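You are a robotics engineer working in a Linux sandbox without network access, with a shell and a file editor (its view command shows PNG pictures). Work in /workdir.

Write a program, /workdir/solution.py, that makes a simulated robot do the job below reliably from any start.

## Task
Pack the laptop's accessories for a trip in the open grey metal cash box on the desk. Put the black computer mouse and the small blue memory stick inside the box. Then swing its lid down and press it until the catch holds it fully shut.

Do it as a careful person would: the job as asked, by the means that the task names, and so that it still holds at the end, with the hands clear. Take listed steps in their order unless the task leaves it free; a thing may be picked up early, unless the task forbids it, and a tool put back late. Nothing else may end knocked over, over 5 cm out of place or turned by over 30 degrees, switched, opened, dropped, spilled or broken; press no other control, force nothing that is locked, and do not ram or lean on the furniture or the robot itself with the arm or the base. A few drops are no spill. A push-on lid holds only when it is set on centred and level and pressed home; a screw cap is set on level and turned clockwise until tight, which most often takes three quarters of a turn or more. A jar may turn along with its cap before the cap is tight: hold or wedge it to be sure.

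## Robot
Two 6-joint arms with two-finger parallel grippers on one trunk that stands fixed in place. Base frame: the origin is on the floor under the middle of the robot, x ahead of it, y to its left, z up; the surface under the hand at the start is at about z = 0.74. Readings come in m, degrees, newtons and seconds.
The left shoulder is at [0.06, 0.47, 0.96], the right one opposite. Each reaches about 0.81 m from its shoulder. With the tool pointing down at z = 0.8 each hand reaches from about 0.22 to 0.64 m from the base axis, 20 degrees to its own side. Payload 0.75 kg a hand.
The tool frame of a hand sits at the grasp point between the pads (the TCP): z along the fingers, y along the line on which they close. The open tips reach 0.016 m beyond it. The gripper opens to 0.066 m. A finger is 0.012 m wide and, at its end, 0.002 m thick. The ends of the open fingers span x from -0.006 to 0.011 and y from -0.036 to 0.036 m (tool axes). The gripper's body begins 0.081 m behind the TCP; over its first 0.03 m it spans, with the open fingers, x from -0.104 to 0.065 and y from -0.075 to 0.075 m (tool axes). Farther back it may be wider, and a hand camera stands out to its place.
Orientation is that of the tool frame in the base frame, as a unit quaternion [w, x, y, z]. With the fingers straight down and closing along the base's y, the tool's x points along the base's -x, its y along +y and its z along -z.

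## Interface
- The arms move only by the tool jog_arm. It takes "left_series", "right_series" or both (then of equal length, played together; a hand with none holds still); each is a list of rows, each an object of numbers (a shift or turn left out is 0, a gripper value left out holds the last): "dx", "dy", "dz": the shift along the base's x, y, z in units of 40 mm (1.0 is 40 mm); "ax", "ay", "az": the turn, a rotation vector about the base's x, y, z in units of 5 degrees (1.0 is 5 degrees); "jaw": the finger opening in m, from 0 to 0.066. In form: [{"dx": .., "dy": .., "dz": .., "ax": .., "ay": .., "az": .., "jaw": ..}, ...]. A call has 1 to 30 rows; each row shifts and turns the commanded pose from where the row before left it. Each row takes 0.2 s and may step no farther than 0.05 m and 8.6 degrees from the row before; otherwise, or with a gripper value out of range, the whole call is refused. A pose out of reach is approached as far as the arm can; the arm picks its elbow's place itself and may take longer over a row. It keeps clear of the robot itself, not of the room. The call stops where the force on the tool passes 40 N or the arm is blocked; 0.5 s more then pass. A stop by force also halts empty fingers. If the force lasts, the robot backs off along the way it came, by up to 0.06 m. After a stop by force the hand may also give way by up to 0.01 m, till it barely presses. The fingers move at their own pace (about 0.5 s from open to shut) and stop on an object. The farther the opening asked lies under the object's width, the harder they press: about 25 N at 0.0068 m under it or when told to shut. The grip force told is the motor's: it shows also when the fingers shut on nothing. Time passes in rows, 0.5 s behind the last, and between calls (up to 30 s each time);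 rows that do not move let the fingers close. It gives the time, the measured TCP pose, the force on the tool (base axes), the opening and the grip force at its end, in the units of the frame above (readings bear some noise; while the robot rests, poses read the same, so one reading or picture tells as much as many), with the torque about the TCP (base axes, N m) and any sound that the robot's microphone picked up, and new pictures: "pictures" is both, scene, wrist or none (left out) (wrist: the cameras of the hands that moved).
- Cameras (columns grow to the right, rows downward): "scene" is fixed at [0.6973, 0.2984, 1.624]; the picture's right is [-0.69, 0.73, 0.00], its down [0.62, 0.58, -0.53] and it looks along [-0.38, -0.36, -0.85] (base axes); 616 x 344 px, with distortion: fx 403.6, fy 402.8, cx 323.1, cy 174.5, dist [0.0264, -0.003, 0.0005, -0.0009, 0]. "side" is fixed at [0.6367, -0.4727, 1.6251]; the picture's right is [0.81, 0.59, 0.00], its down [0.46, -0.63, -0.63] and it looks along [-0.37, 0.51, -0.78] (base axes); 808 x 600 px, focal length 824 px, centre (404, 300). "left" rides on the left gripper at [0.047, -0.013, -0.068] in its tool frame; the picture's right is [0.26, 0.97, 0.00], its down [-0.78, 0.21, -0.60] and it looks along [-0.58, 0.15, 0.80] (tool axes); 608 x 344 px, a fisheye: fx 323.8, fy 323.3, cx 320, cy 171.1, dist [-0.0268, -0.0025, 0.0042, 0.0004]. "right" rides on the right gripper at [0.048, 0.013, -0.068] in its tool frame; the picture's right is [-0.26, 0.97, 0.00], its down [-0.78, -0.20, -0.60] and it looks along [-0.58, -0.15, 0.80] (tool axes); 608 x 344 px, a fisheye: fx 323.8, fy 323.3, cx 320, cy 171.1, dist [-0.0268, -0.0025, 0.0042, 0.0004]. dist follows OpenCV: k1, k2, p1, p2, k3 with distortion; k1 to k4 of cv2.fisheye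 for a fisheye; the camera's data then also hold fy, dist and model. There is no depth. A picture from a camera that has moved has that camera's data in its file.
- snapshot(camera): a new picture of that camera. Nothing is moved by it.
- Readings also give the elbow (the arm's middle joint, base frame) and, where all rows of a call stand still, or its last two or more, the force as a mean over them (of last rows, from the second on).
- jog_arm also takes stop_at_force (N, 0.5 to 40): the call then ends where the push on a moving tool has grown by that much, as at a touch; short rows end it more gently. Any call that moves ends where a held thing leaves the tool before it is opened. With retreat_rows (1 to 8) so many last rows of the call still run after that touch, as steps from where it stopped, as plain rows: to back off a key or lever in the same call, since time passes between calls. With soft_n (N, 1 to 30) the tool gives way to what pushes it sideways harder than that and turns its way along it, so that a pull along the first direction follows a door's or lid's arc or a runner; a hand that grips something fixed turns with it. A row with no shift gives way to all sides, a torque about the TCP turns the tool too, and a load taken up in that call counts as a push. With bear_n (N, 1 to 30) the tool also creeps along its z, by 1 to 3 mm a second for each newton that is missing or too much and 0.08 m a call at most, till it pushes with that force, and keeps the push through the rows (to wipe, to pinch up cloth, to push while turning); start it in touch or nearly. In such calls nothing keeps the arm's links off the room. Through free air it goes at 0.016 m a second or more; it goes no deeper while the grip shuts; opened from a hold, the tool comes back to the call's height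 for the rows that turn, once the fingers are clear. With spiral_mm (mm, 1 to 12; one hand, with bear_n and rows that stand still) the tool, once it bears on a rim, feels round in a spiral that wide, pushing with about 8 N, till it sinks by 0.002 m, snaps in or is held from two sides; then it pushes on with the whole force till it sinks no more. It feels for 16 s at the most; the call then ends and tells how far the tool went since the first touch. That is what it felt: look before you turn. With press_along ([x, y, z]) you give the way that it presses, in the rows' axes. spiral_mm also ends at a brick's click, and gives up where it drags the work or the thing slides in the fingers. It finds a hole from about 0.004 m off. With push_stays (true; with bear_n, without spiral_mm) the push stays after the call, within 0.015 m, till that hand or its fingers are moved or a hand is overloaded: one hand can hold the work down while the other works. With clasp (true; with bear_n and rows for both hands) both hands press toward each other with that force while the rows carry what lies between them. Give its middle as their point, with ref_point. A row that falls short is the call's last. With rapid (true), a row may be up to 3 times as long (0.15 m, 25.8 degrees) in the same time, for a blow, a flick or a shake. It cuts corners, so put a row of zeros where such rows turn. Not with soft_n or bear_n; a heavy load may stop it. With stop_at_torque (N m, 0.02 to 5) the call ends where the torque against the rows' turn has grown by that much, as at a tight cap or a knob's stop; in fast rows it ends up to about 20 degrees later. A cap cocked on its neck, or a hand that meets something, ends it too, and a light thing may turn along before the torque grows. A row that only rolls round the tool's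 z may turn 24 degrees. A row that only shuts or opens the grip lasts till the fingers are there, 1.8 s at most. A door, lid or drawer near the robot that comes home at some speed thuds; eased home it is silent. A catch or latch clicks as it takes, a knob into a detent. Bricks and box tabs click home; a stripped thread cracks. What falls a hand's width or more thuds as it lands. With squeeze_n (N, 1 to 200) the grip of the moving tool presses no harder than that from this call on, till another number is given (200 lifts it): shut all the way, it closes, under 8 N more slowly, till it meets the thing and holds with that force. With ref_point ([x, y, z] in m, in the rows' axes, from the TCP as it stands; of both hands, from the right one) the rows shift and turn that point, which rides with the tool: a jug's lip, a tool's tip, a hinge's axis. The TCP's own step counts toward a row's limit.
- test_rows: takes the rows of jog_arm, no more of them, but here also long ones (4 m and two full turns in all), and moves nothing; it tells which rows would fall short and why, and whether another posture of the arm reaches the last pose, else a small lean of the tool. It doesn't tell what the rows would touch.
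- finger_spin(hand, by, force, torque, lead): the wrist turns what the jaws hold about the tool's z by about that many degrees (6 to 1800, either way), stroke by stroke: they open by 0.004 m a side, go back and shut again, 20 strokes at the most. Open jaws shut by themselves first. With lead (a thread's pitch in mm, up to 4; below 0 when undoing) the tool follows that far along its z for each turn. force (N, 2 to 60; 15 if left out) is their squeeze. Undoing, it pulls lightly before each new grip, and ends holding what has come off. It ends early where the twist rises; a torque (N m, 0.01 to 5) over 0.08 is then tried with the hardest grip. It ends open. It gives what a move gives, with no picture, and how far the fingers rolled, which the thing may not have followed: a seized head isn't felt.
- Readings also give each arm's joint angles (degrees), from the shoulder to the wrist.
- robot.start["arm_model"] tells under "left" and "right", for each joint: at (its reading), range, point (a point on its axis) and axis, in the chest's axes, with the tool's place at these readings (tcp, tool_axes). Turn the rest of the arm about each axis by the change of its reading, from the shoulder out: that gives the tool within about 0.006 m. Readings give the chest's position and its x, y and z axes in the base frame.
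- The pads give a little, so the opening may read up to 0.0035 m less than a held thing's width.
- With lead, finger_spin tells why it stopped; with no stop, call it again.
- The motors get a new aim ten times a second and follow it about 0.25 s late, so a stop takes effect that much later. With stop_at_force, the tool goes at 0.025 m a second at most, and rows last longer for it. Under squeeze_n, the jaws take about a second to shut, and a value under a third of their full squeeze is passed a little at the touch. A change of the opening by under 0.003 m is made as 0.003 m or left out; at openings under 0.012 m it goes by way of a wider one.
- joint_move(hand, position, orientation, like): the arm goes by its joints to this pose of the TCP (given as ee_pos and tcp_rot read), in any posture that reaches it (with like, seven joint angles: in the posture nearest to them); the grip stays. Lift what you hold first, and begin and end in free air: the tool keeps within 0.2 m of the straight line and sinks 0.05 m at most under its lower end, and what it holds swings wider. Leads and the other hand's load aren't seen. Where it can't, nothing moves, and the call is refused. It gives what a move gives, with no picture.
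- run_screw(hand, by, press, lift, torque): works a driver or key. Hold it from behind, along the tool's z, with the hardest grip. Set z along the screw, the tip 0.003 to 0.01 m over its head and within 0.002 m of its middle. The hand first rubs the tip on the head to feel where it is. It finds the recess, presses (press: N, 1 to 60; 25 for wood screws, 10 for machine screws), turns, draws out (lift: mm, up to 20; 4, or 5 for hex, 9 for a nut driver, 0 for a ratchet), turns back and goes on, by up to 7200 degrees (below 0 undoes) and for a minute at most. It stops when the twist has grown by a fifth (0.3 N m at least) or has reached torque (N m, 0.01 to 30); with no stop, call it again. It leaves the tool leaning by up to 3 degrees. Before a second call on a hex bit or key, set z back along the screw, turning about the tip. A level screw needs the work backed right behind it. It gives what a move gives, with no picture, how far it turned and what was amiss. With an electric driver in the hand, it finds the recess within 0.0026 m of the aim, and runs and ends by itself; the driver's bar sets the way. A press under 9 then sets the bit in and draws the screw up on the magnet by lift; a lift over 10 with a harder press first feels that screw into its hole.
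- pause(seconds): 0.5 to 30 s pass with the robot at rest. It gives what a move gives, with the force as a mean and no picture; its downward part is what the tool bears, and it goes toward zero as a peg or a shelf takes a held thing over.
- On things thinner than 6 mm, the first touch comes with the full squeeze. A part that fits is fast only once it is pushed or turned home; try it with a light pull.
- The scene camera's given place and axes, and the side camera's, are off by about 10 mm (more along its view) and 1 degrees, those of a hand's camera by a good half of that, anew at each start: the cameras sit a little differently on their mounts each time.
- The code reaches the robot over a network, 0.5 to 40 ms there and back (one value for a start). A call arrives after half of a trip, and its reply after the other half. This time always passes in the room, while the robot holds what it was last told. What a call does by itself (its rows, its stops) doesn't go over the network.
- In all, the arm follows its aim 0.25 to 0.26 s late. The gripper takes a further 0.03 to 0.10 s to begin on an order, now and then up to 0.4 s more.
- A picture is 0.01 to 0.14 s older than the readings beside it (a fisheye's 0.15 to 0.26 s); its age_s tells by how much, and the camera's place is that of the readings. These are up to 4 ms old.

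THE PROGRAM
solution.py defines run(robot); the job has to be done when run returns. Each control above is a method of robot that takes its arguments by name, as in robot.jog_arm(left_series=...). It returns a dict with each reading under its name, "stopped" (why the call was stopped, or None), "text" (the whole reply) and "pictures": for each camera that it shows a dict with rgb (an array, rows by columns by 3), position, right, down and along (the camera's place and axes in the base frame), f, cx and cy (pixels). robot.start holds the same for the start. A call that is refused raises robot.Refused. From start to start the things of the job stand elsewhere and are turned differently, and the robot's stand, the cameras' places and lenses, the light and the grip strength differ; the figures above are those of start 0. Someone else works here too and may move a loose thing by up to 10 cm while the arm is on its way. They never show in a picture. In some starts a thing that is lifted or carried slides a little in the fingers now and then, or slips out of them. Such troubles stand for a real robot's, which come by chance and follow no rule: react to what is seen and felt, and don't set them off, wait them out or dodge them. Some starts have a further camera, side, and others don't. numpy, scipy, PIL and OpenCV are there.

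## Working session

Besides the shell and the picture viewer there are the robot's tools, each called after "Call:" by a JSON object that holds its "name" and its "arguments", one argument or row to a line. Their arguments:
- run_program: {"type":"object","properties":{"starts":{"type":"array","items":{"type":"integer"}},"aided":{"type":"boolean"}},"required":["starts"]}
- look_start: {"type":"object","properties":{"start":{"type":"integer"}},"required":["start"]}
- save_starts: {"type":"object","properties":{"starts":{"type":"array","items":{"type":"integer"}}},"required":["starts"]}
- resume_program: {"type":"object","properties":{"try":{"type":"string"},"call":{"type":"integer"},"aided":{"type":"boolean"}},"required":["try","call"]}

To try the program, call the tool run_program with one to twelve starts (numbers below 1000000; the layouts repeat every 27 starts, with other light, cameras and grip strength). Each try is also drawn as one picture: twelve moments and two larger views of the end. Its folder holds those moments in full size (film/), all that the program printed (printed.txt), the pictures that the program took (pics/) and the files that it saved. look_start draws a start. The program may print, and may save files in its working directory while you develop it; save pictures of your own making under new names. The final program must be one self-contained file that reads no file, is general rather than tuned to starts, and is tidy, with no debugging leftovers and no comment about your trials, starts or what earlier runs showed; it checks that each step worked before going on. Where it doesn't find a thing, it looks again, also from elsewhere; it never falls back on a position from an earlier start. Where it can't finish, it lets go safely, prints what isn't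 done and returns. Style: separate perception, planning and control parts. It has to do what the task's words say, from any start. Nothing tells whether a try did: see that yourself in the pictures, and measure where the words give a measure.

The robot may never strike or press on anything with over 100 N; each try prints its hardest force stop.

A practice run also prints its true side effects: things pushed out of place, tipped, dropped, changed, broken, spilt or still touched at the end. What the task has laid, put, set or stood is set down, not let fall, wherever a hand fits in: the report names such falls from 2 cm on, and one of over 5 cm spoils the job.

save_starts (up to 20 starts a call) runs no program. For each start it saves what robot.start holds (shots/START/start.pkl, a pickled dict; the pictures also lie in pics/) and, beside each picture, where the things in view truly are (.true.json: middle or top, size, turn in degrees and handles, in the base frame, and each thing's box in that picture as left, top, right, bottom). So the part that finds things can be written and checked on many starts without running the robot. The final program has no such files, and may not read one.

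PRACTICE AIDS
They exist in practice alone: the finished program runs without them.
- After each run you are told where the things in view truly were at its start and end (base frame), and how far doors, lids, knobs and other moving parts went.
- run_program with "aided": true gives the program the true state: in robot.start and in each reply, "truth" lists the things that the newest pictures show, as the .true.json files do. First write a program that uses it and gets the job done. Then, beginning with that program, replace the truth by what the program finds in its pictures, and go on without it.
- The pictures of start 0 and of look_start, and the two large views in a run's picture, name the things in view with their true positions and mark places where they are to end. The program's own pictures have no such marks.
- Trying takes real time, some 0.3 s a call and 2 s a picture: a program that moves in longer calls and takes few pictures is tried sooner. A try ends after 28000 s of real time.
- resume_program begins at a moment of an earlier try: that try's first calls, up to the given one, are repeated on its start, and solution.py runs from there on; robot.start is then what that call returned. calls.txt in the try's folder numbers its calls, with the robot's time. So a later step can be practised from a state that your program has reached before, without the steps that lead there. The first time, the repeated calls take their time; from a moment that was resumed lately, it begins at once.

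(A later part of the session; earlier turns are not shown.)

Call:
{"name": "run_program", "arguments": {
  "starts": [216,221,224,226,227,228,233,238,211,223,234,241]
}}

```text
start 216: the program ran to its end; ended at 380 s after 254 calls; force stops 0; side effects: none; picture: runs/026_start216/film.png
truly, at the start (base frame, m): computer mouse middle [0.542, 0.091, 0.757], turned 85.0 degrees; cash box top [0.389, -0.156, 0.744], turned -18.0 degrees; memory stick middle [0.235, 0.067, 0.744], turned 132.0 degrees; cash box lid middle [0.43, -0.032, 0.874], turned to 105.0 degrees (shut 0.0, open 105.0); cash box middle [0.389, -0.156, 0.766], turned -18.0 degrees; laptop enter key middle [0.457, 0.242, 0.757], slid to -0.0 (shut 0.0, open 0.001); desk window right lock lever middle [0.806, -0.314, 1.232], turned to -0.0 degrees (shut 0.0, open 140.0); desk window left lock lever middle [0.806, -0.246, 1.232], turned to -0.0 degrees (shut 0.0, open 140.0); laptop period key middle [0.434, 0.288, 0.757], slid to -0.0 (shut 0.0, open 0.001); laptop semicolon key middle [0.457, 0.277, 0.757], slid to -0.0 (shut 0.0, open 0.001); laptop delete key middle [0.502, 0.238, 0.757], slid to -0.0 (shut 0.0, open 0.001); laptop comma key middle [0.434, 0.311, 0.757], slid to -0.0 (shut 0.0, open 0.001); laptop p key middle [0.479, 0.277, 0.757], slid to -0.0 (shut 0.0, open 0.001); laptop l key middle [0.457, 0.299, 0.757], slid to -0.0 (shut 0.0, open 0.001)
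truly, at the end (base frame, m): computer mouse middle [0.342, -0.13, 0.761], turned -33.0 degrees; memory stick middle [0.42, -0.167, 0.748], turned 16.0 degrees; cash box lid middle [0.388, -0.158, 0.816], turned to -0.0 degrees (shut 0.0, open 105.0); report middle [0.553, 0.773, 0.937], turned -88.0 degrees; document envelope middle [0.541, 0.774, 0.895], turned -91.0 degrees; report middle [0.554, 0.784, 0.885], turned -88.0 degrees; time book middle [0.553, 0.773, 0.875], turned -88.0 degrees; tied cable hank middle [0.486, -0.726, 0.778], turned -29.0 degrees; laptop shift key middle [0.434, 0.495, 0.757], slid to -0.0 (shut 0.0, open 0.001); tied cable hank middle [0.42, -0.835, 0.763], turned -30.0 degrees
truly, parts that move: cash box lid turns from 0 (shut) to 105 (open) degrees: 105 at the start, -0 to 105 on the way, -0 at the end; laptop enter key slides from 0 (shut) to 1 (open) mm: -0 at the start, -0 to -0 on the way, -0 at the end; desk window right lock lever turns from 0 (shut) to 140 (open) degrees: -0 at the start, -0 to -0 on the way, -0 at the end; desk window left lock lever turns from 0 (shut) to 140 (open) degrees: -0 at the start, -0 to -0 on the way, -0 at the end; laptop period key slides from 0 (shut) to 1 (open) mm: -0 at the start, -0 to -0 on the way, -0 at the end; laptop semicolon key slides from 0 (shut) to 1 (open) mm: -0 at the start, -0 to -0 on the way, -0 at the end; laptop delete key slides from 0 (shut) to 1 (open) mm: -0 at the start, -0 to -0 on the way, -0 at the end; laptop comma key slides from 0 (shut) to 1 (open) mm: -0 at the start, -0 to -0 on the way, -0 at the end
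Done: the mouse and the memory stick are in the box and its lid is shut.

start 221: the program ran to its end; ended at 327 s after 230 calls; force stops 0; side effects: none; picture: runs/026_start221/film.png
truly, at the start (base frame, m): computer mouse middle [0.525, 0.114, 0.757], turned -78.0 degrees; cash box top [0.361, -0.122, 0.744], turned -55.0 degrees; memory stick middle [0.248, 0.178, 0.744], turned 128.0 degrees; cash box lid middle [0.468, -0.047, 0.874], turned to 105.0 degrees (shut 0.0, open 105.0); cash box middle [0.361, -0.122, 0.766], turned -55.0 degrees; laptop enter key middle [0.457, 0.242, 0.757], slid to -0.0 (shut 0.0, open 0.001); laptop period key middle [0.434, 0.288, 0.757], slid to -0.0 (shut 0.0, open 0.001); laptop semicolon key middle [0.457, 0.277, 0.757], slid to -0.0 (shut 0.0, open 0.001); laptop delete key middle [0.502, 0.238, 0.757], slid to -0.0 (shut 0.0, open 0.001); laptop comma key middle [0.434, 0.311, 0.757], slid to -0.0 (shut 0.0, open 0.001); laptop p key middle [0.479, 0.277, 0.757], slid to -0.0 (shut 0.0, open 0.001); laptop l key middle [0.457, 0.299, 0.757], slid to -0.0 (shut 0.0, open 0.001); laptop power button middle [0.532, 0.22, 0.757], slid to -0.0 (shut 0.0, open 0.001); laptop zero key middle [0.502, 0.277, 0.757], slid to -0.0 (shut 0.0, open 0.001); laptop o key middle [0.479, 0.299, 0.757], slid to -0.0 (shut 0.0, open 0.001); laptop m key middle [0.434, 0.333, 0.757], slid to -0.0 (shut 0.0, open 0.001)
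truly, at the end (base frame, m): computer mouse middle [0.346, -0.07, 0.761], turned -14.0 degrees; memory stick middle [0.395, -0.164, 0.748], turned 160.0 degrees; cash box lid middle [0.359, -0.123, 0.816], turned to -0.0 degrees (shut 0.0, open 105.0); document envelope middle [0.544, 0.771, 0.962], turned -89.0 degrees; stuffed envelope middle [0.555, 0.776, 0.967], turned -93.0 degrees; agenda middle [0.552, 0.767, 0.947], turned -89.0 degrees; magazine middle [0.554, 0.772, 0.955], turned -89.0 degrees; report middle [0.553, 0.773, 0.937], turned -88.0 degrees; document envelope middle [0.541, 0.774, 0.895], turned -91.0 degrees; stuffed envelope middle [0.544, 0.785, 0.901], turned -87.0 degrees; report middle [0.554, 0.784, 0.885], turned -88.0 degrees; time book middle [0.553, 0.773, 0.875], turned -88.0 degrees; laptop shift key middle [0.434, 0.495, 0.757], slid to -0.0 (shut 0.0, open 0.001); tied cable hank middle [0.486, -0.726, 0.778], turned -29.0 degrees; laptop z key middle [0.434, 0.468, 0.757], slid to -0.0 (shut 0.0, open 0.001); stuffed envelope middle [0.546, 0.778, 0.843], turned -91.0 degrees
truly, parts that move: cash box lid turns from 0 (shut) to 105 (open) degrees: 105 at the start, -0 to 105 on the way, -0 at the end; laptop enter key slides from 0 (shut) to 1 (open) mm: -0 at the start, -0 to -0 on the way, -0 at the end; laptop period key slides from 0 (shut) to 1 (open) mm: -0 at the start, -0 to -0 on the way, -0 at the end; laptop semicolon key slides from 0 (shut) to 1 (open) mm: -0 at the start, -0 to -0 on the way, -0 at the end; laptop delete key slides from 0 (shut) to 1 (open) mm: -0 at the start, -0 to -0 on the way, -0 at the end; laptop comma key slides from 0 (shut) to 1 (open) mm: -0 at the start, -0 to -0 on the way, -0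 at the end; laptop p key slides from 0 (shut) to 1 (open) mm: -0 at the start, -0 to -0 on the way, -0 at the end; laptop l key slides from 0 (shut) to 1 (open) mm: -0 at the start, -0 to -0 on the way, -0 at the end
Trying again: the computer mouse is not where it was expected.
Done: the mouse and the memory stick are in the box and its lid is shut.

start 224: the program ran to its end; ended at 334 s after 244 calls; force stops 0; side effects: none; picture: runs/026_start224/film.png
truly, at the start (base frame, m): computer mouse middle [0.534, 0.136, 0.757], turned -5.0 degrees; cash box top [0.42, -0.107, 0.744], turned 77.0 degrees; memory stick middle [0.272, 0.21, 0.744], turned -130.0 degrees; cash box lid middle [0.293, -0.078, 0.874], turned to 105.0 degrees (shut 0.0, open 105.0); cash box middle [0.42, -0.107, 0.766], turned 77.0 degrees; laptop enter key middle [0.457, 0.242, 0.757], slid to -0.0 (shut 0.0, open 0.001); laptop period key middle [0.434, 0.288, 0.757], slid to -0.0 (shut 0.0, open 0.001); laptop semicolon key middle [0.457, 0.277, 0.757], slid to -0.0 (shut 0.0, open 0.001); laptop comma key middle [0.434, 0.311, 0.757], slid to -0.0 (shut 0.0, open 0.001); laptop delete key middle [0.502, 0.238, 0.757], slid to -0.0 (shut 0.0, open 0.001); laptop l key middle [0.457, 0.299, 0.757], slid to -0.0 (shut 0.0, open 0.001); laptop p key middle [0.479, 0.277, 0.757], slid to -0.0 (shut 0.0, open 0.001); laptop m key middle [0.434, 0.333, 0.757], slid to -0.0 (shut 0.0, open 0.001); laptop o key middle [0.479, 0.299, 0.757], slid to -0.0 (shut 0.0, open 0.001); laptop k key middle [0.457, 0.322, 0.757], slid to -0.0 (shut 0.0, open 0.001); laptop power button middle [0.532, 0.22, 0.757], slid to -0.0 (shut 0.0, open 0.001)
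truly, at the end (base frame, m): computer mouse middle [0.425, -0.053, 0.761], turned -97.0 degrees; cash box top [0.42, -0.107, 0.744], turned 77.0 degrees; memory stick middle [0.428, -0.187, 0.748], turned 115.0 degrees; cash box lid middle [0.422, -0.107, 0.816], turned to -0.0 degrees (shut 0.0, open 105.0); document envelope middle [0.544, 0.771, 0.962], turned -89.0 degrees; stuffed envelope middle [0.555, 0.776, 0.967], turned -93.0 degrees; agenda middle [0.552, 0.767, 0.947], turned -89.0 degrees; magazine middle [0.554, 0.772, 0.955], turned -89.0 degrees; report middle [0.553, 0.773, 0.937], turned -88.0 degrees; document envelope middle [0.541, 0.774, 0.895], turned -91.0 degrees; stuffed envelope middle [0.544, 0.785, 0.901], turned -87.0 degrees; tied cable hank middle [0.486, -0.726, 0.778], turned -29.0 degrees; laptop shift key middle [0.434, 0.495, 0.757], slid to -0.0 (shut 0.0, open 0.001); report middle [0.554, 0.784, 0.885], turned -88.0 degrees; time book middle [0.553, 0.773, 0.875], turned -88.0 degrees; tied cable hank middle [0.42, -0.835, 0.763], turned -30.0 degrees
truly, parts that move: cash box lid turns from 0 (shut) to 105 (open) degrees: 105 at the start, -0 to 105 on the way, -0 at the end; laptop enter key slides from 0 (shut) to 1 (open) mm: -0 at the start, -0 to -0 on the way, -0 at the end; laptop period key slides from 0 (shut) to 1 (open) mm: -0 at the start, -0 to -0 on the way, -0 at the end; laptop semicolon key slides from 0 (shut) to 1 (open) mm: -0 at the start, -0 to -0 on the way, -0 at the end; laptop comma key slides from 0 (shut) to 1 (open) mm: -0 at the start, -0 to -0 on the way, -0 at the end; laptop delete key slides from 0 (shut) to 1 (open) mm: -0 at the start, -0 to -0 on the way, -0 at the end; laptop l key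 slides from 0 (shut) to 1 (open) mm: -0 at the start, -0 to -0 on the way, -0 at the end; laptop p key slides from 0 (shut) to 1 (open) mm: -0 at the start, -0 to -0 on the way, -0 at the end
Done: the mouse and the memory stick are in the box and its lid is shut.

start 226: the program ran to its end; ended at 387 s after 274 calls; force stops 1, the hardest at 40 N; side effects: none; picture: runs/026_start226/film.png
truly, at the start (base frame, m): computer mouse middle [0.426, 0.046, 0.757], turned 153.0 degrees; cash box top [0.371, -0.166, 0.744], turned -40.0 degrees; memory stick middle [0.321, 0.054, 0.744], turned -39.0 degrees; cash box lid middle [0.455, -0.066, 0.874], turned to 105.0 degrees (shut 0.0, open 105.0); laptop enter key middle [0.407, 0.192, 0.757], slid to -0.0 (shut 0.0, open 0.001); cash box middle [0.371, -0.166, 0.766], turned -40.0 degrees; laptop period key middle [0.384, 0.238, 0.757], slid to -0.0 (shut 0.0, open 0.001); laptop delete key middle [0.452, 0.188, 0.757], slid to -0.0 (shut 0.0, open 0.001); laptop semicolon key middle [0.407, 0.227, 0.757], slid to -0.0 (shut 0.0, open 0.001); laptop power button middle [0.482, 0.17, 0.757], slid to -0.0 (shut 0.0, open 0.001); laptop p key middle [0.429, 0.227, 0.757], slid to -0.0 (shut 0.0, open 0.001); laptop comma key middle [0.384, 0.261, 0.757], slid to -0.0 (shut 0.0, open 0.001); laptop l key middle [0.407, 0.249, 0.757], slid to -0.0 (shut 0.0, open 0.001); laptop zero key middle [0.452, 0.227, 0.757], slid to -0.0 (shut 0.0, open 0.001); laptop o key middle [0.429, 0.249, 0.757], slid to -0.0 (shut 0.0, open 0.001); laptop k key middle [0.407, 0.272, 0.757], slid to -0.0 (shut 0.0, open 0.001)
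truly, at the end (base frame, m): computer mouse middle [0.328, -0.133, 0.761], turned 140.0 degrees; cash box top [0.371, -0.166, 0.744], turned -40.0 degrees; memory stick middle [0.418, -0.19, 0.748], turned -36.0 degrees; cash box lid middle [0.37, -0.168, 0.816], turned to -0.0 degrees (shut 0.0, open 105.0); document envelope middle [0.494, 0.721, 0.962], turned -89.0 degrees; stuffed envelope middle [0.505, 0.726, 0.967], turned -93.0 degrees; magazine middle [0.504, 0.722, 0.955], turned -89.0 degrees; agenda middle [0.502, 0.717, 0.947], turned -89.0 degrees; report middle [0.503, 0.723, 0.937], turned -88.0 degrees; document envelope middle [0.491, 0.724, 0.895], turned -91.0 degrees; stuffed envelope middle [0.494, 0.735, 0.901], turned -87.0 degrees; report middle [0.504, 0.734, 0.885], turned -88.0 degrees; time book middle [0.503, 0.723, 0.875], turned -88.0 degrees; stuffed envelope middle [0.496, 0.728, 0.843], turned -91.0 degrees; magazine middle [0.503, 0.715, 0.837], turned -88.0 degrees; diary middle [0.495, 0.725, 0.828], turned -90.0 degrees
truly, parts that move: cash box lid turns from 0 (shut) to 105 (open) degrees: 105 at the start, -0 to 105 on the way, -0 at the end; laptop enter key slides from 0 (shut) to 1 (open) mm: -0 at the start, -0 to -0 on the way, -0 at the end; laptop period key slides from 0 (shut) to 1 (open) mm: -0 at the start, -0 to -0 on the way, -0 at the end; laptop delete key slides from 0 (shut) to 1 (open) mm: -0 at the start, -0 to -0 on the way, -0 at the end; laptop semicolon key slides from 0 (shut) to 1 (open) mm: -0 at the start, -0 to -0 on the way, -0 at the end; laptop power button slides from 0 (shut) to 1 (open) mm: -0 at the start, -0 to -0 on the way, -0 at the end; laptop p key slides from 0 (shut) to 1 (open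) mm: -0 at the start, -0 to -0 on the way, -0 at the end; laptop comma key slides from 0 (shut) to 1 (open) mm: -0 at the start, -0 to -0 on the way, -0 at the end
Trying again: the computer mouse is not where it was expected.
Trying again: the left arm stopped in row 1 (left hand): the held thing left the tool.
Trying again: the left arm stopped in row 1 (left hand): the force on the tool passed its limit at 40 N (the readings are from after the stop).
Done: the mouse and the memory stick are in the box and its lid is shut.

start 227: the program ran to its end; ended at 452 s after 335 calls; force stops 1, the hardest at 40 N; side effects: none; picture: runs/026_start227/film.png
truly, at the start (base frame, m): computer mouse middle [0.475, 0.077, 0.757], turned -172.0 degrees; cash box top [0.34, -0.124, 0.744], turned -118.0 degrees; memory stick middle [0.238, 0.19, 0.744], turned 77.0 degrees; cash box lid middle [0.455, -0.185, 0.874], turned to 105.0 degrees (shut 0.0, open 105.0); cash box middle [0.34, -0.124, 0.766], turned -118.0 degrees; laptop enter key middle [0.457, 0.242, 0.757], slid to -0.0 (shut 0.0, open 0.001); laptop period key middle [0.434, 0.288, 0.757], slid to -0.0 (shut 0.0, open 0.001); laptop semicolon key middle [0.457, 0.277, 0.757], slid to -0.0 (shut 0.0, open 0.001); laptop delete key middle [0.502, 0.238, 0.757], slid to -0.0 (shut 0.0, open 0.001); laptop comma key middle [0.434, 0.311, 0.757], slid to -0.0 (shut 0.0, open 0.001); laptop p key middle [0.479, 0.277, 0.757], slid to -0.0 (shut 0.0, open 0.001); laptop l key middle [0.457, 0.299, 0.757], slid to -0.0 (shut 0.0, open 0.001); laptop power button middle [0.532, 0.22, 0.757], slid to -0.0 (shut 0.0, open 0.001)
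truly, at the end (base frame, m): computer mouse middle [0.352, -0.092, 0.761], turned 149.0 degrees; cash box top [0.34, -0.124, 0.744], turned -118.0 degrees; memory stick middle [0.311, -0.189, 0.748], turned -78.0 degrees; cash box lid middle [0.338, -0.123, 0.816], turned to -0.0 degrees (shut 0.0, open 105.0); laptop shift key middle [0.434, 0.495, 0.757], slid to -0.0 (shut 0.0, open 0.001); tied cable hank middle [0.486, -0.726, 0.778], turned -29.0 degrees; laptop z key middle [0.434, 0.468, 0.757], slid to -0.0 (shut 0.0, open 0.001)
truly, parts that move: cash box lid turns from 0 (shut) to 105 (open) degrees: 105 at the start, -0 to 105 on the way, -0 at the end; laptop enter key slides from 0 (shut) to 1 (open) mm: -0 at the start, -0 to -0 on the way, -0 at the end; laptop period key slides from 0 (shut) to 1 (open) mm: -0 at the start, -0 to -0 on the way, -0 at the end; laptop semicolon key slides from 0 (shut) to 1 (open) mm: -0 at the start, -0 to -0 on the way, -0 at the end; laptop delete key slides from 0 (shut) to 1 (open) mm: -0 at the start, -0 to -0 on the way, -0 at the end; laptop comma key slides from 0 (shut) to 1 (open) mm: -0 at the start, -0 to -0 on the way, -0 at the end; laptop p key slides from 0 (shut) to 1 (open) mm: -0 at the start, -0 to -0 on the way, -0 at the end; laptop l key slides from 0 (shut) to 1 (open) mm: -0 at the start, -0 to -0 on the way, -0 at the end
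Trying again: the left arm stopped in row 8 (left hand): the held thing left the tool.
Trying again: the memory stick is not where it was expected.
Trying again: the right arm stopped in row 1 (right hand): the force on the tool passed its limit at 40 N (the readings are from after the stop).
Done: the mouse and the memory stick are in the box and its lid is shut.

start 228: the program ran to its end; ended at 316 s after 228 calls; force stops 1, the hardest at 40 N; side effects: none; picture: runs/026_start228/film.png
truly, at the start (base frame, m): computer mouse middle [0.389, 0.095, 0.757], turned -82.0 degrees; cash box top [0.399, -0.132, 0.744], turned 155.0 degrees; memory stick middle [0.237, 0.085, 0.744], turned 110.0 degrees; cash box lid middle [0.343, -0.249, 0.874], turned to 105.0 degrees (shut 0.0, open 105.0); cash box middle [0.399, -0.132, 0.766], turned 155.0 degrees; laptop enter key middle [0.457, 0.242, 0.757], slid to -0.0 (shut 0.0, open 0.001); laptop period key middle [0.434, 0.288, 0.757], slid to -0.0 (shut 0.0, open 0.001); laptop semicolon key middle [0.457, 0.277, 0.757], slid to -0.0 (shut 0.0, open 0.001); laptop delete key middle [0.502, 0.238, 0.757], slid to -0.0 (shut 0.0, open 0.001); laptop p key middle [0.479, 0.277, 0.757], slid to -0.0 (shut 0.0, open 0.001); laptop power button middle [0.532, 0.22, 0.757], slid to -0.0 (shut 0.0, open 0.001); laptop comma key middle [0.434, 0.311, 0.757], slid to -0.0 (shut 0.0, open 0.001); laptop l key middle [0.457, 0.299, 0.757], slid to -0.0 (shut 0.0, open 0.001); laptop zero key middle [0.502, 0.277, 0.757], slid to -0.0 (shut 0.0, open 0.001); laptop o key middle [0.479, 0.299, 0.757], slid to -0.0 (shut 0.0, open 0.001); laptop m key middle [0.434, 0.333, 0.757], slid to -0.0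 (shut 0.0, open 0.001)
truly, at the end (base frame, m): computer mouse middle [0.365, -0.117, 0.761], turned -67.0 degrees; cash box top [0.399, -0.132, 0.744], turned 155.0 degrees; memory stick middle [0.449, -0.154, 0.748], turned -58.0 degrees; cash box lid middle [0.4, -0.13, 0.816], turned to -0.0 degrees (shut 0.0, open 105.0); document envelope middle [0.541, 0.774, 0.895], turned -91.0 degrees; tied cable hank middle [0.486, -0.726, 0.778], turned -29.0 degrees; tied cable hank middle [0.42, -0.835, 0.763], turned -30.0 degrees; laptop shift key middle [0.434, 0.495, 0.757], slid to -0.0 (shut 0.0, open 0.001); tied cable hank middle [0.484, -0.722, 0.758], turned -34.0 degrees; report middle [0.554, 0.784, 0.885], turned -88.0 degrees; time book middle [0.553, 0.773, 0.875], turned -88.0 degrees
truly, parts that move: cash box lid turns from 0 (shut) to 105 (open) degrees: 105 at the start, -0 to 105 on the way, -0 at the end; laptop enter key slides from 0 (shut) to 1 (open) mm: -0 at the start, -0 to -0 on the way, -0 at the end; laptop period key slides from 0 (shut) to 1 (open) mm: -0 at the start, -0 to -0 on the way, -0 at the end; laptop semicolon key slides from 0 (shut) to 1 (open) mm: -0 at the start, -0 to -0 on the way, -0 at the end; laptop delete key slides from 0 (shut) to 1 (open) mm: -0 at the start, -0 to -0 on the way, -0 at the end; laptop p key slides from 0 (shut) to 1 (open) mm: -0 at the start, -0 to -0 on the way, -0 at the end; laptop power button slides from 0 (shut) to 1 (open) mm: -0 at the start, -0 to -0 on the way, -0 at the end; laptop comma key slides from 0 (shut) to 1 (open) mm: -0 at the start, -0 to -0 on the way, -0 at the end
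Trying again: the left arm stopped in row 4 (left hand): the held thing left the tool.
Done: the mouse and the memory stick are in the box and its lid is shut.

start 233: the program ran to its end; ended at 271 s after 200 calls; force stops 0; side effects: none; picture: runs/026_start233/film.png
truly, at the start (base frame, m): computer mouse middle [0.385, 0.111, 0.757], turned -73.0 degrees; cash box top [0.445, -0.112, 0.744], turned 124.0 degrees; memory stick middle [0.236, -0.004, 0.744], turned -49.0 degrees; cash box lid middle [0.337, -0.185, 0.874], turned to 105.0 degrees (shut 0.0, open 105.0); laptop enter key middle [0.457, 0.242, 0.757], slid to -0.0 (shut 0.0, open 0.001); laptop period key middle [0.434, 0.288, 0.757], slid to -0.0 (shut 0.0, open 0.001); cash box middle [0.445, -0.112, 0.766], turned 124.0 degrees; laptop semicolon key middle [0.457, 0.277, 0.757], slid to -0.0 (shut 0.0, open 0.001); laptop delete key middle [0.502, 0.238, 0.757], slid to -0.0 (shut 0.0, open 0.001); laptop comma key middle [0.434, 0.311, 0.757], slid to -0.0 (shut 0.0, open 0.001); laptop p key middle [0.479, 0.277, 0.757], slid to -0.0 (shut 0.0, open 0.001); laptop l key middle [0.457, 0.299, 0.757], slid to -0.0 (shut 0.0, open 0.001); laptop power button middle [0.532, 0.22, 0.757], slid to -0.0 (shut 0.0, open 0.001); laptop m key middle [0.434, 0.333, 0.757], slid to -0.0 (shut 0.0, open 0.001); laptop o key middle [0.479, 0.299, 0.757], slid to -0.0 (shut 0.0, open 0.001); laptop zero key middle [0.502, 0.277, 0.757], slid to -0.0 (shut 0.0, open 0.001)
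truly, at the end (base frame, m): computer mouse middle [0.408, -0.077, 0.761], turned -76.0 degrees; memory stick middle [0.481, -0.146, 0.748], turned 79.0 degrees; cash box lid middle [0.447, -0.111, 0.816], turned to -0.0 degrees (shut 0.0, open 105.0); tied cable hank middle [0.486, -0.726, 0.778], turned -29.0 degrees; laptop shift key middle [0.434, 0.495, 0.757], slid to -0.0 (shut 0.0, open 0.001); tied cable hank middle [0.42, -0.835, 0.763], turned -30.0 degrees
truly, parts that move: cash box lid turns from 0 (shut) to 105 (open) degrees: 105 at the start, -0 to 105 on the way, -0 at the end; laptop enter key slides from 0 (shut) to 1 (open) mm: -0 at the start, -0 to -0 on the way, -0 at the end; laptop period key slides from 0 (shut) to 1 (open) mm: -0 at the start, -0 to -0 on the way, -0 at the end; laptop semicolon key slides from 0 (shut) to 1 (open) mm: -0 at the start, -0 to -0 on the way, -0 at the end; laptop delete key slides from 0 (shut) to 1 (open) mm: -0 at the start, -0 to -0 on the way, -0 at the end; laptop comma key slides from 0 (shut) to 1 (open) mm: -0 at the start, -0 to -0 on the way, -0 at the end; laptop p key slides from 0 (shut) to 1 (open) mm: -0 at the start, -0 to -0 on the way, -0 at the end; laptop l key slides from 0 (shut) to 1 (open) mm: -0 at the start, -0 to -0 on the way, -0 at the end
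Done: the mouse and the memory stick are in the box and its lid is shut.

start 238: the program ran to its end; ended at 338 s after 269 calls; force stops 3, the hardest at 40 N; side effects: none; picture: runs/026_start238/film.png
truly, at the start (base frame, m): computer mouse middle [0.559, 0.126, 0.757], turned 158.0 degrees; cash box top [0.321, -0.072, 0.744], turned 4.0 degrees; memory stick middle [0.403, 0.128, 0.744], turned 113.0 degrees; cash box lid middle [0.312, 0.057, 0.874], turned to 105.0 degrees (shut 0.0, open 105.0); cash box middle [0.321, -0.072, 0.766], turned 4.0 degrees; laptop enter key middle [0.457, 0.242, 0.757], slid to -0.0 (shut 0.0, open 0.001); laptop period key middle [0.434, 0.288, 0.757], slid to -0.0 (shut 0.0, open 0.001); laptop semicolon key middle [0.457, 0.277, 0.757], slid to -0.0 (shut 0.0, open 0.001); laptop delete key middle [0.502, 0.238, 0.757], slid to -0.0 (shut 0.0, open 0.001); laptop comma key middle [0.434, 0.311, 0.757], slid to -0.0 (shut 0.0, open 0.001); laptop p key middle [0.479, 0.277, 0.757], slid to -0.0 (shut 0.0, open 0.001); laptop l key middle [0.457, 0.299, 0.757], slid to -0.0 (shut 0.0, open 0.001); laptop power button middle [0.532, 0.22, 0.757], slid to -0.0 (shut 0.0, open 0.001); laptop m key middle [0.434, 0.333, 0.757], slid to -0.0 (shut 0.0, open 0.001); laptop o key middle [0.479, 0.299, 0.757], slid to -0.0 (shut 0.0, open 0.001); laptop zero key middle [0.502, 0.277, 0.757], slid to -0.0 (shut 0.0, open 0.001)
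truly, at the end (base frame, m): computer mouse middle [0.272, -0.074, 0.761], turned 170.0 degrees; cash box top [0.321, -0.072, 0.744], turned 4.0 degrees; memory stick middle [0.379, -0.065, 0.748], turned 80.0 degrees; cash box lid middle [0.321, -0.074, 0.816], turned to -0.0 degrees (shut 0.0, open 105.0); document envelope middle [0.544, 0.771, 0.962], turned -89.0 degrees; stuffed envelope middle [0.555, 0.776, 0.967], turned -93.0 degrees; magazine middle [0.554, 0.772, 0.955], turned -89.0 degrees; agenda middle [0.552, 0.767, 0.947], turned -89.0 degrees; report middle [0.553, 0.773, 0.937], turned -88.0 degrees; document envelope middle [0.541, 0.774, 0.895], turned -91.0 degrees; stuffed envelope middle [0.544, 0.785, 0.901], turned -87.0 degrees; tied cable hank middle [0.486, -0.726, 0.778], turned -29.0 degrees; report middle [0.554, 0.784, 0.885], turned -88.0 degrees; time book middle [0.553, 0.773, 0.875], turned -88.0 degrees; tied cable hank middle [0.42, -0.835, 0.763], turned -30.0 degrees
truly, parts that move: cash box lid turns from 0 (shut) to 105 (open) degrees: 105 at the start, -0 to 105 on the way, -0 at the end; laptop enter key slides from 0 (shut) to 1 (open) mm: -0 at the start, -0 to -0 on the way, -0 at the end; laptop period key slides from 0 (shut) to 1 (open) mm: -0 at the start, -0 to -0 on the way, -0 at the end; laptop semicolon key slides from 0 (shut) to 1 (open) mm: -0 at the start, -0 to -0 on the way, -0 at the end; laptop delete key slides from 0 (shut) to 1 (open) mm: -0 at the start, -0 to -0 on the way, -0 at the end; laptop comma key slides from 0 (shut) to 1 (open) mm: -0 at the start, -0 to -0 on the way, -0 at the end; laptop p key slides from 0 (shut) to 1 (open) mm: -0 at the start, -0 to -0 on the way, -0 at the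 end; laptop l key slides from 0 (shut) to 1 (open) mm: -0 at the start, -0 to -0 on the way, -0 at the end
Done: the mouse and the memory stick are in the box and its lid is shut.

start 211: the program ran to its end; ended at 451 s after 359 calls; force stops 1, the hardest at 40 N; side effects: none; picture: runs/026_start211/film.png
truly, at the start (base frame, m): computer mouse middle [0.559, 0.126, 0.757], turned 158.0 degrees; cash box top [0.321, -0.072, 0.744], turned 4.0 degrees; memory stick middle [0.403, 0.128, 0.744], turned 113.0 degrees; cash box lid middle [0.312, 0.057, 0.874], turned to 105.0 degrees (shut 0.0, open 105.0); cash box middle [0.321, -0.072, 0.766], turned 4.0 degrees; laptop enter key middle [0.457, 0.242, 0.757], slid to -0.0 (shut 0.0, open 0.001); laptop period key middle [0.434, 0.288, 0.757], slid to -0.0 (shut 0.0, open 0.001); laptop semicolon key middle [0.457, 0.277, 0.757], slid to -0.0 (shut 0.0, open 0.001); laptop comma key middle [0.434, 0.311, 0.757], slid to -0.0 (shut 0.0, open 0.001); laptop delete key middle [0.502, 0.238, 0.757], slid to -0.0 (shut 0.0, open 0.001); laptop l key middle [0.457, 0.299, 0.757], slid to -0.0 (shut 0.0, open 0.001); laptop p key middle [0.479, 0.277, 0.757], slid to -0.0 (shut 0.0, open 0.001); laptop m key middle [0.434, 0.333, 0.757], slid to -0.0 (shut 0.0, open 0.001); laptop o key middle [0.479, 0.299, 0.757], slid to -0.0 (shut 0.0, open 0.001); laptop k key middle [0.457, 0.322, 0.757], slid to -0.0 (shut 0.0, open 0.001); laptop zero key middle [0.502, 0.277, 0.757], slid to -0.0 (shut 0.0, open 0.001)
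truly, at the end (base frame, m): memory stick middle [0.389, -0.095, 0.748], turned -41.0 degrees; cash box lid middle [0.321, -0.074, 0.816], turned to -0.0 degrees (shut 0.0, open 105.0); document envelope middle [0.544, 0.771, 0.962], turned -89.0 degrees; stuffed envelope middle [0.555, 0.776, 0.967], turned -93.0 degrees; agenda middle [0.552, 0.767, 0.947], turned -89.0 degrees; magazine middle [0.554, 0.772, 0.955], turned -89.0 degrees; report middle [0.553, 0.773, 0.937], turned -88.0 degrees; document envelope middle [0.541, 0.774, 0.895], turned -91.0 degrees; stuffed envelope middle [0.544, 0.785, 0.901], turned -87.0 degrees; tied cable hank middle [0.486, -0.726, 0.778], turned -29.0 degrees; tied cable hank middle [0.42, -0.835, 0.763], turned -30.0 degrees; laptop shift key middle [0.434, 0.495, 0.757], slid to -0.0 (shut 0.0, open 0.001); report middle [0.554, 0.784, 0.885], turned -88.0 degrees; time book middle [0.553, 0.773, 0.875], turned -88.0 degrees; tied cable hank middle [0.484, -0.722, 0.758], turned -34.0 degrees
truly, parts that move: cash box lid turns from 0 (shut) to 105 (open) degrees: 105 at the start, -0 to 105 on the way, -0 at the end; laptop enter key slides from 0 (shut) to 1 (open) mm: -0 at the start, -0 to -0 on the way, -0 at the end; laptop period key slides from 0 (shut) to 1 (open) mm: -0 at the start, -0 to -0 on the way, -0 at the end; laptop semicolon key slides from 0 (shut) to 1 (open) mm: -0 at the start, -0 to -0 on the way, -0 at the end; laptop comma key slides from 0 (shut) to 1 (open) mm: -0 at the start, -0 to -0 on the way, -0 at the end; laptop delete key slides from 0 (shut) to 1 (open) mm: -0 at the start, -0 to -0 on the way, -0 at the end; laptop l key slides from 0 (shut) to 1 (open) mm: -0 at the start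, -0 to -0 on the way, -0 at the end; laptop p key slides from 0 (shut) to 1 (open) mm: -0 at the start, -0 to -0 on the way, -0 at the end
Trying again: the left arm stopped in row 1 (left hand): the force on the tool passed its limit at 40 N (the readings are from after the stop).
Trying again: the fingers did not get down beside the memory stick.
Done: the mouse and the memory stick are in the box and its lid is shut.

start 223: the program ran to its end; ended at 533 s after 381 calls; force stops 3, the hardest at 40 N; side effects: none; picture: runs/026_start223/film.png
truly, at the start (base frame, m): computer mouse middle [0.57, 0.154, 0.757], turned 130.0 degrees; cash box top [0.429, -0.119, 0.744], turned -179.0 degrees; memory stick middle [0.312, 0.138, 0.744], turned 13.0 degrees; cash box lid middle [0.431, -0.249, 0.874], turned to 105.0 degrees (shut 0.0, open 105.0); cash box middle [0.429, -0.119, 0.766], turned -179.0 degrees
truly, at the end (base frame, m): computer mouse middle [0.397, -0.12, 0.761], turned 90.0 degrees; cash box top [0.429, -0.119, 0.744], turned -179.0 degrees; memory stick middle [0.467, -0.114, 0.748], turned 44.0 degrees; cash box lid middle [0.429, -0.117, 0.816], turned to -0.0 degrees (shut 0.0, open 105.0); laptop shift key middle [0.484, 0.545, 0.757], slid to -0.0 (shut 0.0, open 0.001)
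truly, parts that move: cash box lid turns from 0 (shut) to 105 (open) degrees: 105 at the start, -0 to 105 on the way, -0 at the end; laptop enter key slides from 0 (shut) to 1 (open) mm: -0 at the start, -0 to -0 on the way, -0 at the end; laptop delete key slides from 0 (shut) to 1 (open) mm: -0 at the start, -0 to -0 on the way, -0 at the end; laptop power button slides from 0 (shut) to 1 (open) mm: -0 at the start, -0 to -0 on the way, -0 at the end; laptop semicolon key slides from 0 (shut) to 1 (open) mm: -0 at the start, -0 to -0 on the way, -0 at the end; laptop period key slides from 0 (shut) to 1 (open) mm: -0 at the start, -0 to -0 on the way, -0 at the end; laptop p key slides from 0 (shut) to 1 (open) mm: -0 at the start, -0 to -0 on the way, -0 at the end; laptop zero key slides from 0 (shut) to 1 (open) mm: -0 at the start, -0 to -0 on the way, -0 at the end
Trying again: the left arm stopped in row 1 (left hand): the force on the tool passed its limit at 40 N (the readings are from after the stop).
Trying again: the right arm stopped in row 1 (right hand): the force on the tool passed its limit at 40 N (the readings are from after the stop).
Trying again: the right arm stopped in row 1 (right hand): the force on the tool passed its limit at 40 N (the readings are from after the stop).
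Done: the mouse and the memory stick are in the box and its lid is shut.

start 234: the program ran to its end; ended at 401 s after 305 calls; force stops 2, the hardest at 40 N; side effects: none; picture: runs/026_start234/film.png
truly, at the start (base frame, m): computer mouse middle [0.353, 0.101, 0.757], turned 7.0 degrees; cash box top [0.333, -0.114, 0.744], turned -104.0 degrees; memory stick middle [0.23, 0.113, 0.744], turned 47.0 degrees; cash box lid middle [0.459, -0.145, 0.874], turned to 105.0 degrees (shut 0.0, open 105.0); cash box middle [0.333, -0.114, 0.766], turned -104.0 degrees; laptop enter key middle [0.457, 0.242, 0.757], slid to -0.0 (shut 0.0, open 0.001); laptop period key middle [0.434, 0.288, 0.757], slid to -0.0 (shut 0.0, open 0.001); laptop semicolon key middle [0.457, 0.277, 0.757], slid to -0.0 (shut 0.0, open 0.001); laptop delete key middle [0.502, 0.238, 0.757], slid to -0.0 (shut 0.0, open 0.001); laptop comma key middle [0.434, 0.311, 0.757], slid to -0.0 (shut 0.0, open 0.001); laptop p key middle [0.479, 0.277, 0.757], slid to -0.0 (shut 0.0, open 0.001); laptop l key middle [0.457, 0.299, 0.757], slid to -0.0 (shut 0.0, open 0.001); laptop power button middle [0.532, 0.22, 0.757], slid to -0.0 (shut 0.0, open 0.001); laptop zero key middle [0.502, 0.277, 0.757], slid to -0.0 (shut 0.0, open 0.001); laptop o key middle [0.479, 0.299, 0.757], slid to -0.0 (shut 0.0, open 0.001); laptop m key middle [0.434, 0.333, 0.757], slid to -0.0 (shut 0.0, open 0.001)
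truly, at the end (base frame, m): computer mouse middle [0.339, -0.084, 0.761], turned 149.0 degrees; cash box top [0.333, -0.114, 0.744], turned -104.0 degrees; memory stick middle [0.309, -0.166, 0.748], turned -57.0 degrees; cash box lid middle [0.331, -0.113, 0.816], turned to -0.0 degrees (shut 0.0, open 105.0); laptop shift key middle [0.434, 0.495, 0.757], slid to -0.0 (shut 0.0, open 0.001); tied cable hank middle [0.486, -0.726, 0.778], turned -29.0 degrees; laptop z key middle [0.434, 0.468, 0.757], slid to -0.0 (shut 0.0, open 0.001)
truly, parts that move: cash box lid turns from 0 (shut) to 105 (open) degrees: 105 at the start, -0 to 105 on the way, -0 at the end; laptop enter key slides from 0 (shut) to 1 (open) mm: -0 at the start, -0 to -0 on the way, -0 at the end; laptop period key slides from 0 (shut) to 1 (open) mm: -0 at the start, -0 to -0 on the way, -0 at the end; laptop semicolon key slides from 0 (shut) to 1 (open) mm: -0 at the start, -0 to -0 on the way, -0 at the end; laptop delete key slides from 0 (shut) to 1 (open) mm: -0 at the start, -0 to -0 on the way, -0 at the end; laptop comma key slides from 0 (shut) to 1 (open) mm: -0 at the start, -0 to -0 on the way, -0 at the end; laptop p key slides from 0 (shut) to 1 (open) mm: -0 at the start, -0 to -0 on the way, -0 at the end; laptop l key slides from 0 (shut) to 1 (open) mm: -0 at the start, -0 to -0 on the way, -0 at the end
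Trying again: the right arm stopped in row 1 (right hand): the force on the tool passed its limit at 40 N (the readings are from after the stop).
Trying again: the left arm stopped in row 1 (left hand): the force on the tool passed its limit at 40 N (the readings are from after the stop).
Done: the mouse and the memory stick are in the box and its lid is shut.

start 241: the program ran to its end; ended at 235 s after 169 calls; force stops 0; side effects: none; picture: runs/026_start241/film.png
truly, at the start (base frame, m): computer mouse middle [0.504, 0.161, 0.757], turned -106.0 degrees; cash box top [0.416, -0.079, 0.744], turned -91.0 degrees; memory stick middle [0.343, 0.201, 0.744], turned -38.0 degrees; cash box lid middle [0.546, -0.082, 0.874], turned to 105.0 degrees (shut 0.0, open 105.0); cash box middle [0.416, -0.079, 0.766], turned -91.0 degrees
truly, at the end (base frame, m): computer mouse middle [0.417, -0.033, 0.761], turned -47.0 degrees; cash box top [0.416, -0.079, 0.744], turned -91.0 degrees; memory stick middle [0.414, -0.129, 0.748], turned 103.0 degrees; cash box lid middle [0.414, -0.079, 0.816], turned to -0.0 degrees (shut 0.0, open 105.0)
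truly, parts that move: cash box lid turns from 0 (shut) to 105 (open) degrees: 105 at the start, -0 to 105 on the way, -0 at the end; laptop enter key slides from 0 (shut) to 1 (open) mm: -0 at the start, -0 to -0 on the way, -0 at the end; laptop period key slides from 0 (shut) to 1 (open) mm: -0 at the start, -0 to -0 on the way, -0 at the end; laptop semicolon key slides from 0 (shut) to 1 (open) mm: -0 at the start, -0 to -0 on the way, -0 at the end; laptop delete key slides from 0 (shut) to 1 (open) mm: -0 at the start, -0 to -0 on the way, -0 at the end; laptop comma key slides from 0 (shut) to 1 (open) mm: -0 at the start, -0 to -0 on the way, -0 at the end; laptop p key slides from 0 (shut) to 1 (open) mm: -0 at the start, -0 to -0 on the way, -0 at the end; laptop l key slides from 0 (shut) to 1 (open) mm: -0 at the start, -0 to -0 on the way, -0 at the end
Done: the mouse and the memory stick are in the box and its lid is shut.
```

```bash
cd /workdir && for s in 226 227 228 238 211 223 234; do echo "=== $s"; grep -v "skim err" runs/026_start$s/dbg.txt | grep -B5 -A1 "passed its limit\|ENDED EARLY\|left the tool\|did not get down" | cut -c1-190; done; cat dev/calls.py
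```

```text
=== 226
[82]    feel left -1.7 step 3.0 moved 0.9 trail 10.5 side [-2.2  1.  -1.2] F [-9.4, 12.2, 13.1]
[83]    feel left -2.6 step 3.0 moved 1.1 trail 12.4 side [-3.1  1.7 -1.9] F [-11.1, 14.3, 13.0]
[84]    feel left -3.7 step 3.0 moved 0.7 trail 14.7 side [-3.3  2.7 -2.7] F [-13.3, 18.0, 22.6]
[84]   touch short -4.4
[84]  slide [-0.016  0.031 -0.708  0.   ]
[96] PRINT Trying again: the left arm stopped in row 1 (left hand): the held thing left the tool.
[103]   search 0 [(array([0.4 , 0.04]), np.float64(1.0)), (array([0.397, 0.04 ]), np.float64(0.83)), (array([0.402, 0.045]), np.float64(0.58))]
--
[171]    feel left 5.8 step 3.0 moved 2.9 trail 7.0 side [-0.1  0.4 -0.1] F [-6.6, 10.6, 8.1]
[172]    feel left 3.0 step 3.0 moved 2.8 trail 7.1 side [-1.2  0.5 -0.5] F [-4.3, 10.3, 9.3]
[173]    feel left 0.1 step 3.0 moved 0.5 trail 9.6 side [-1.7  1.7 -1.1] F [-9.3, 15.8, 14.2]
[174]    feel left -0.3 step 3.0 moved 0.5 trail 12.1 side [-2.3  2.3 -1.4] F [-8.0, 9.7, 17.0]
[174]   touch short -0.8
[175] PRINT Trying again: the left arm stopped in row 1 (left hand): the force on the tool passed its limit at 40 N (the readings are from after the stop).
[182]   search 0 [(array([0.324, 0.061]), np.float64(0.98)), (array([0.328, 0.058]), np.float64(0.88)), (array([0.329, 0.06 ]), np.float64(0.58))]
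=== 227
[44]   lift 9 0.0587
[46]   lift 80 0.0587
[46]  to [ 3.580e-01 -9.600e-02  8.929e+00  4.000e-03] in box
[47]   PIC0 computer mouse left 0.0587
[49]   PIC1 computer mouse left 0.0
[49] PRINT Trying again: the left arm stopped in row 8 (left hand): the held thing left the tool.
[54]   search 0 [(array([0.459, 0.105]), np.float64(1.0)), (array([0.45 , 0.107]), np.float64(1.0)), (array([0.454, 0.108]), np.float64(1.0))]
--
[233]    feel left 7.0 step 3.0 moved 3.5 trail 0.8 side [-0.5 -0.5 -0.1] F [-7.5, -14.2, 5.7]
[234]    feel left 3.5 step 3.0 moved 2.1 trail 1.7 side [0.4 0.4 0.1] F [-6.2, -13.2, 7.6]
[235]    feel left 1.4 step 3.0 moved -0.1 trail 4.8 side [-0.2 -0.6 -0.2] F [-9.8, -21.6, 9.7]
[236]    feel left 1.5 step 3.0 moved 0.5 trail 7.3 side [-1.4 -2.1 -0.7] F [-10.4, -24.0, 12.9]
[236]   touch short 0.9
[237] PRINT Trying again: the right arm stopped in row 1 (right hand): the force on the tool passed its limit at 40 N (the readings are from after the stop).
[246]   search 0 [(array([0.323, 0.089]), np.float64(0.88)), (array([0.32 , 0.085]), np.float64(0.85)), (array([0.32 , 0.087]), np.float64(0.62))]
=== 228
[43]    feel left 0.3 step 3.0 moved 0.8 trail 12.1 side [-2.2  1.  -0.8] F [-17.1, 18.3, 16.1]
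[44]    feel left -0.5 step 3.0 moved 0.5 trail 14.6 side [-2.8  1.7 -1.4] F [-12.8, 16.4, 16.5]
[44]   touch short -1.0
[46]   grip 0.0588
[49]   lift 9 0.0588
[50] PRINT Trying again: the left arm stopped in row 4 (left hand): the held thing left the tool.
[56]   search 0 [(array([0.454, 0.03 ]), np.float64(1.0)), (array([0.457, 0.04 ]), np.float64(0.94)), (array([0.462, 0.052]), np.float64(0.88))]
--
[78]   lift 68 0.0582
[78]  to [ 3.690e-01 -1.320e-01  5.054e+00  4.000e-03] in box
[79]   PIC0 computer mouse left 0.0582
[84]   PIC1 computer mouse left 0.0582
[86]   box check (array([ 0.8,  0. , -0. ]), array([0.71, 0.62]))
[87]   ENDED EARLY clock: 144.9
[87]    feel left 73.9 step 9.0 moved 0.2 trail 0.0 side [ 0.   0.4 -0. ] F [-14.1, 28.2, -1.0]
=== 238
[79]   grip 0.0589
[82]   lift 12 0.0589
[84]   lift 78 0.0589
[84]  to [ 2.750e-01 -7.300e-02  6.091e+00  4.000e-03] in box
[85]   PIC0 computer mouse left 0.0589
[86]   ENDED EARLY clock: 123.1
[88]   ENDED EARLY clock: 126.3
[89]   ENDED EARLY clock: 129.0
[92]   PIC1 computer mouse left 0.0589
=== 211
[130]    feel left 6.8 step 3.0 moved 4.0 trail 5.5 side [ 0.1  0.1 -0. ] F [-9.6, 8.4, 8.0]
[131]    feel left 2.8 step 3.0 moved 1.5 trail 6.9 side [-0.9  2.1 -1. ] F [-13.8, 12.9, 12.5]
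[132]    feel left 1.2 step 3.0 moved 0.3 trail 9.7 side [-1.3  2.2 -1.2] F [-10.2, 9.2, 13.3]
[133]    feel left 1.0 step 3.0 moved 0.3 trail 12.3 side [-2.2  2.6 -1.5] F [-11.2, 12.9, 21.7]
[133]   touch short 0.6
[134] PRINT Trying again: the left arm stopped in row 1 (left hand): the force on the tool passed its limit at 40 N (the readings are from after the stop).
[144]   search 0 [(array([0.394, 0.123]), np.float64(1.0)), (array([0.777, 0.114]), np.float64(0.58)), (array([ 0.335, -0.283]), np.float64(0.9)), (array([ 0.311, -0.325]), np.float64(0.75))
--
[201]    feel left 36.1 step 9.0 moved 9.4 trail 1.2 side [ 0.1 -0.3  0.3] F [-16.0, 10.2, 6.6]
[202]    feel left 26.7 step 9.0 moved 8.7 trail 1.5 side [-0.2 -0.3  0.3] F [-16.4, 10.8, 7.1]
[203]    feel left 18.0 step 9.0 moved 6.2 trail 4.2 side [-1.3  0.7 -0.4] F [-17.5, 12.8, 8.9]
[204]    feel left 11.8 step 3.8 moved 0.7 trail 7.3 side [-2.6  1.3 -0.6] F [-14.5, 11.8, 12.3]
[204]   touch short 11.1
[205] PRINT Trying again: the fingers did not get down beside the memory stick.
[212]   search 0 [(array([0.461, 0.075]), np.float64(0.98)), (array([ 0.335, -0.283]), np.float64(0.88)), (array([ 0.312, -0.325]), np.float64(0.75)), (array([ 0.322, -0.275]), np.float64(0.
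=== 223
[157]    feel left 6.8 step 3.0 moved 3.0 trail 9.6 side [-0.2  0.2  0. ] F [1.9, -1.5, 5.0]
[158]    feel left 3.8 step 3.0 moved 2.1 trail 10.5 side [0.5 0.1 0. ] F [-0.5, 2.3, 7.9]
[159]    feel left 1.7 step 3.0 moved 0.1 trail 13.4 side [0.4 0.1 0. ] F [-1.2, 2.1, 14.0]
[160]    feel left 1.6 step 3.0 moved 0.1 trail 16.3 side [0.3 0.1 0. ] F [-1.6, 2.8, 21.1]
[160]   touch short 1.5
[161] PRINT Trying again: the left arm stopped in row 1 (left hand): the force on the tool passed its limit at 40 N (the readings are from after the stop).
[168]   search 0 [(array([0.318, 0.137]), np.float64(0.98)), (array([0.316, 0.136]), np.float64(1.0)), (array([0.317, 0.141]), np.float64(0.6))]
--
[237]    feel left 14.7 step 6.7 moved 10.6 trail 2.1 side [1.9 3.9 0.5] F [-8.1, -14.7, 5.0]
[238]    feel left 4.1 step 3.0 moved 5.1 trail 0.1 side [1.3 1.4 0.2] F [-11.1, -20.1, 5.5]
[239]    feel left -0.9 step 3.0 moved 0.8 trail 2.3 side [0.5 0.7 0.1] F [-13.0, -25.3, 8.0]
[240]    feel left -1.7 step 3.0 moved -0.0 trail 5.3 side [-0.9 -0.   0. ] F [-5.8, -11.7, 13.0]
[240]   touch short -1.7
[241] PRINT Trying again: the right arm stopped in row 1 (right hand): the force on the tool passed its limit at 40 N (the readings are from after the stop).
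[250]   search 0 [(array([0.352, 0.03 ]), np.float64(1.0)), (array([0.346, 0.034]), np.float64(0.96)), (array([0.347, 0.038]), np.float64(0.75))]
--
[272]    feel left 1.7 step 3.0 moved 2.6 trail 7.4 side [-0.7  0.1  0.1] F [-8.6, -12.9, 6.2]
[273]    feel left -0.9 step 3.0 moved 1.7 trail 8.7 side [-0.8  0.4  0.2] F [-6.9, -11.0, 6.2]
[274]    feel left -2.6 step 3.0 moved 0.4 trail 11.3 side [-1.2 -0.7 -0.2] F [-13.5, -24.2, 11.0]
[275]    feel left -3.0 step 3.0 moved 0.1 trail 14.2 side [-1.6 -1.  -0.3] F [-11.8, -23.5, 14.4]
[275]   touch short -3.1
[276] PRINT Trying again: the right arm stopped in row 1 (right hand): the force on the tool passed its limit at 40 N (the readings are from after the stop).
[284]   search 0 [(array([0.348, 0.032]), np.float64(0.98)), (array([0.343, 0.036]), np.float64(0.96)), (array([0.343, 0.039]), np.float64(0.73))]
=== 234
[145]    feel left 4.4 step 3.0 moved 3.7 trail 0.4 side [1.3 0.3 0.2] F [-9.2, -24.8, 4.3]
[146]    feel left 0.8 step 3.0 moved 1.8 trail 1.6 side [ 0.4 -0.4  0. ] F [-10.5, -26.0, 2.8]
[147]    feel left -1.0 step 3.0 moved 0.0 trail 4.5 side [ 0.3 -0.8 -0. ] F [-5.8, -12.3, 9.5]
[148]    feel left -1.0 step 3.0 moved 0.1 trail 7.5 side [ 0.2 -1.3 -0.1] F [-8.8, -17.9, 13.0]
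[148]   touch short -1.1
[149] PRINT Trying again: the right arm stopped in row 1 (right hand): the force on the tool passed its limit at 40 N (the readings are from after the stop).
[158]   search 0 [(array([0.267, 0.072]), np.float64(0.98)), (array([0.271, 0.07 ]), np.float64(0.96)), (array([0.273, 0.079]), np.float64(0.71))]
--
[177]    feel left 4.5 step 3.0 moved 3.2 trail 7.2 side [ 0.4 -0.7  0. ] F [2.3, 0.2, 6.5]
[178]    feel left 1.2 step 3.0 moved 2.4 trail 7.8 side [ 0.1 -1.1  0.1] F [-4.8, 9.1, 7.7]
[179]    feel left -1.1 step 3.0 moved -0.0 trail 10.8 side [-0.2 -0.8  0.1] F [-7.8, 15.7, 12.4]
[180]    feel left -1.1 step 3.0 moved 0.0 trail 13.8 side [-0.3 -0.4  0.1] F [-8.5, 19.6, 17.7]
[180]   touch short -1.1
[181] PRINT Trying again: the left arm stopped in row 1 (left hand): the force on the tool passed its limit at 40 N (the readings are from after the stop).
[188]   search 0 [(array([0.273, 0.076]), np.float64(1.0)), (array([0.271, 0.069]), np.float64(0.98)), (array([0.273, 0.078]), np.float64(0.6))]
import sys,pickle,numpy as np
log=pickle.load(open(sys.argv[1]+'/log.pkl','rb'))
for i in range(int(sys.argv[2]),int(sys.argv[3])+1):
    n,k,r=log[i]
    if n!='jog_arm': print(i,k.get('camera')); continue
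    h='left' if 'left_series' in k else 'right'
    rows=k[h+'_series']; d=np.sum([[x.get(c,0) for c in('dx','dy','dz')] for x in rows],0)*40
    print(i,h[0],len(rows),d.round(),(np.array(r[h+'_ee_pos'])*1e3).round(1),r[h+'_gripper_width'],r[h+'_grasp_force'],r[h+'_ft_force'],np.round(np.array(r[h+'_joint angles'])[[0,1,3,4,5,6]]).astype(int),rows[0].get('jaw',''),(r['stopped'] or '')[:60],r.get('heard') or '')
```

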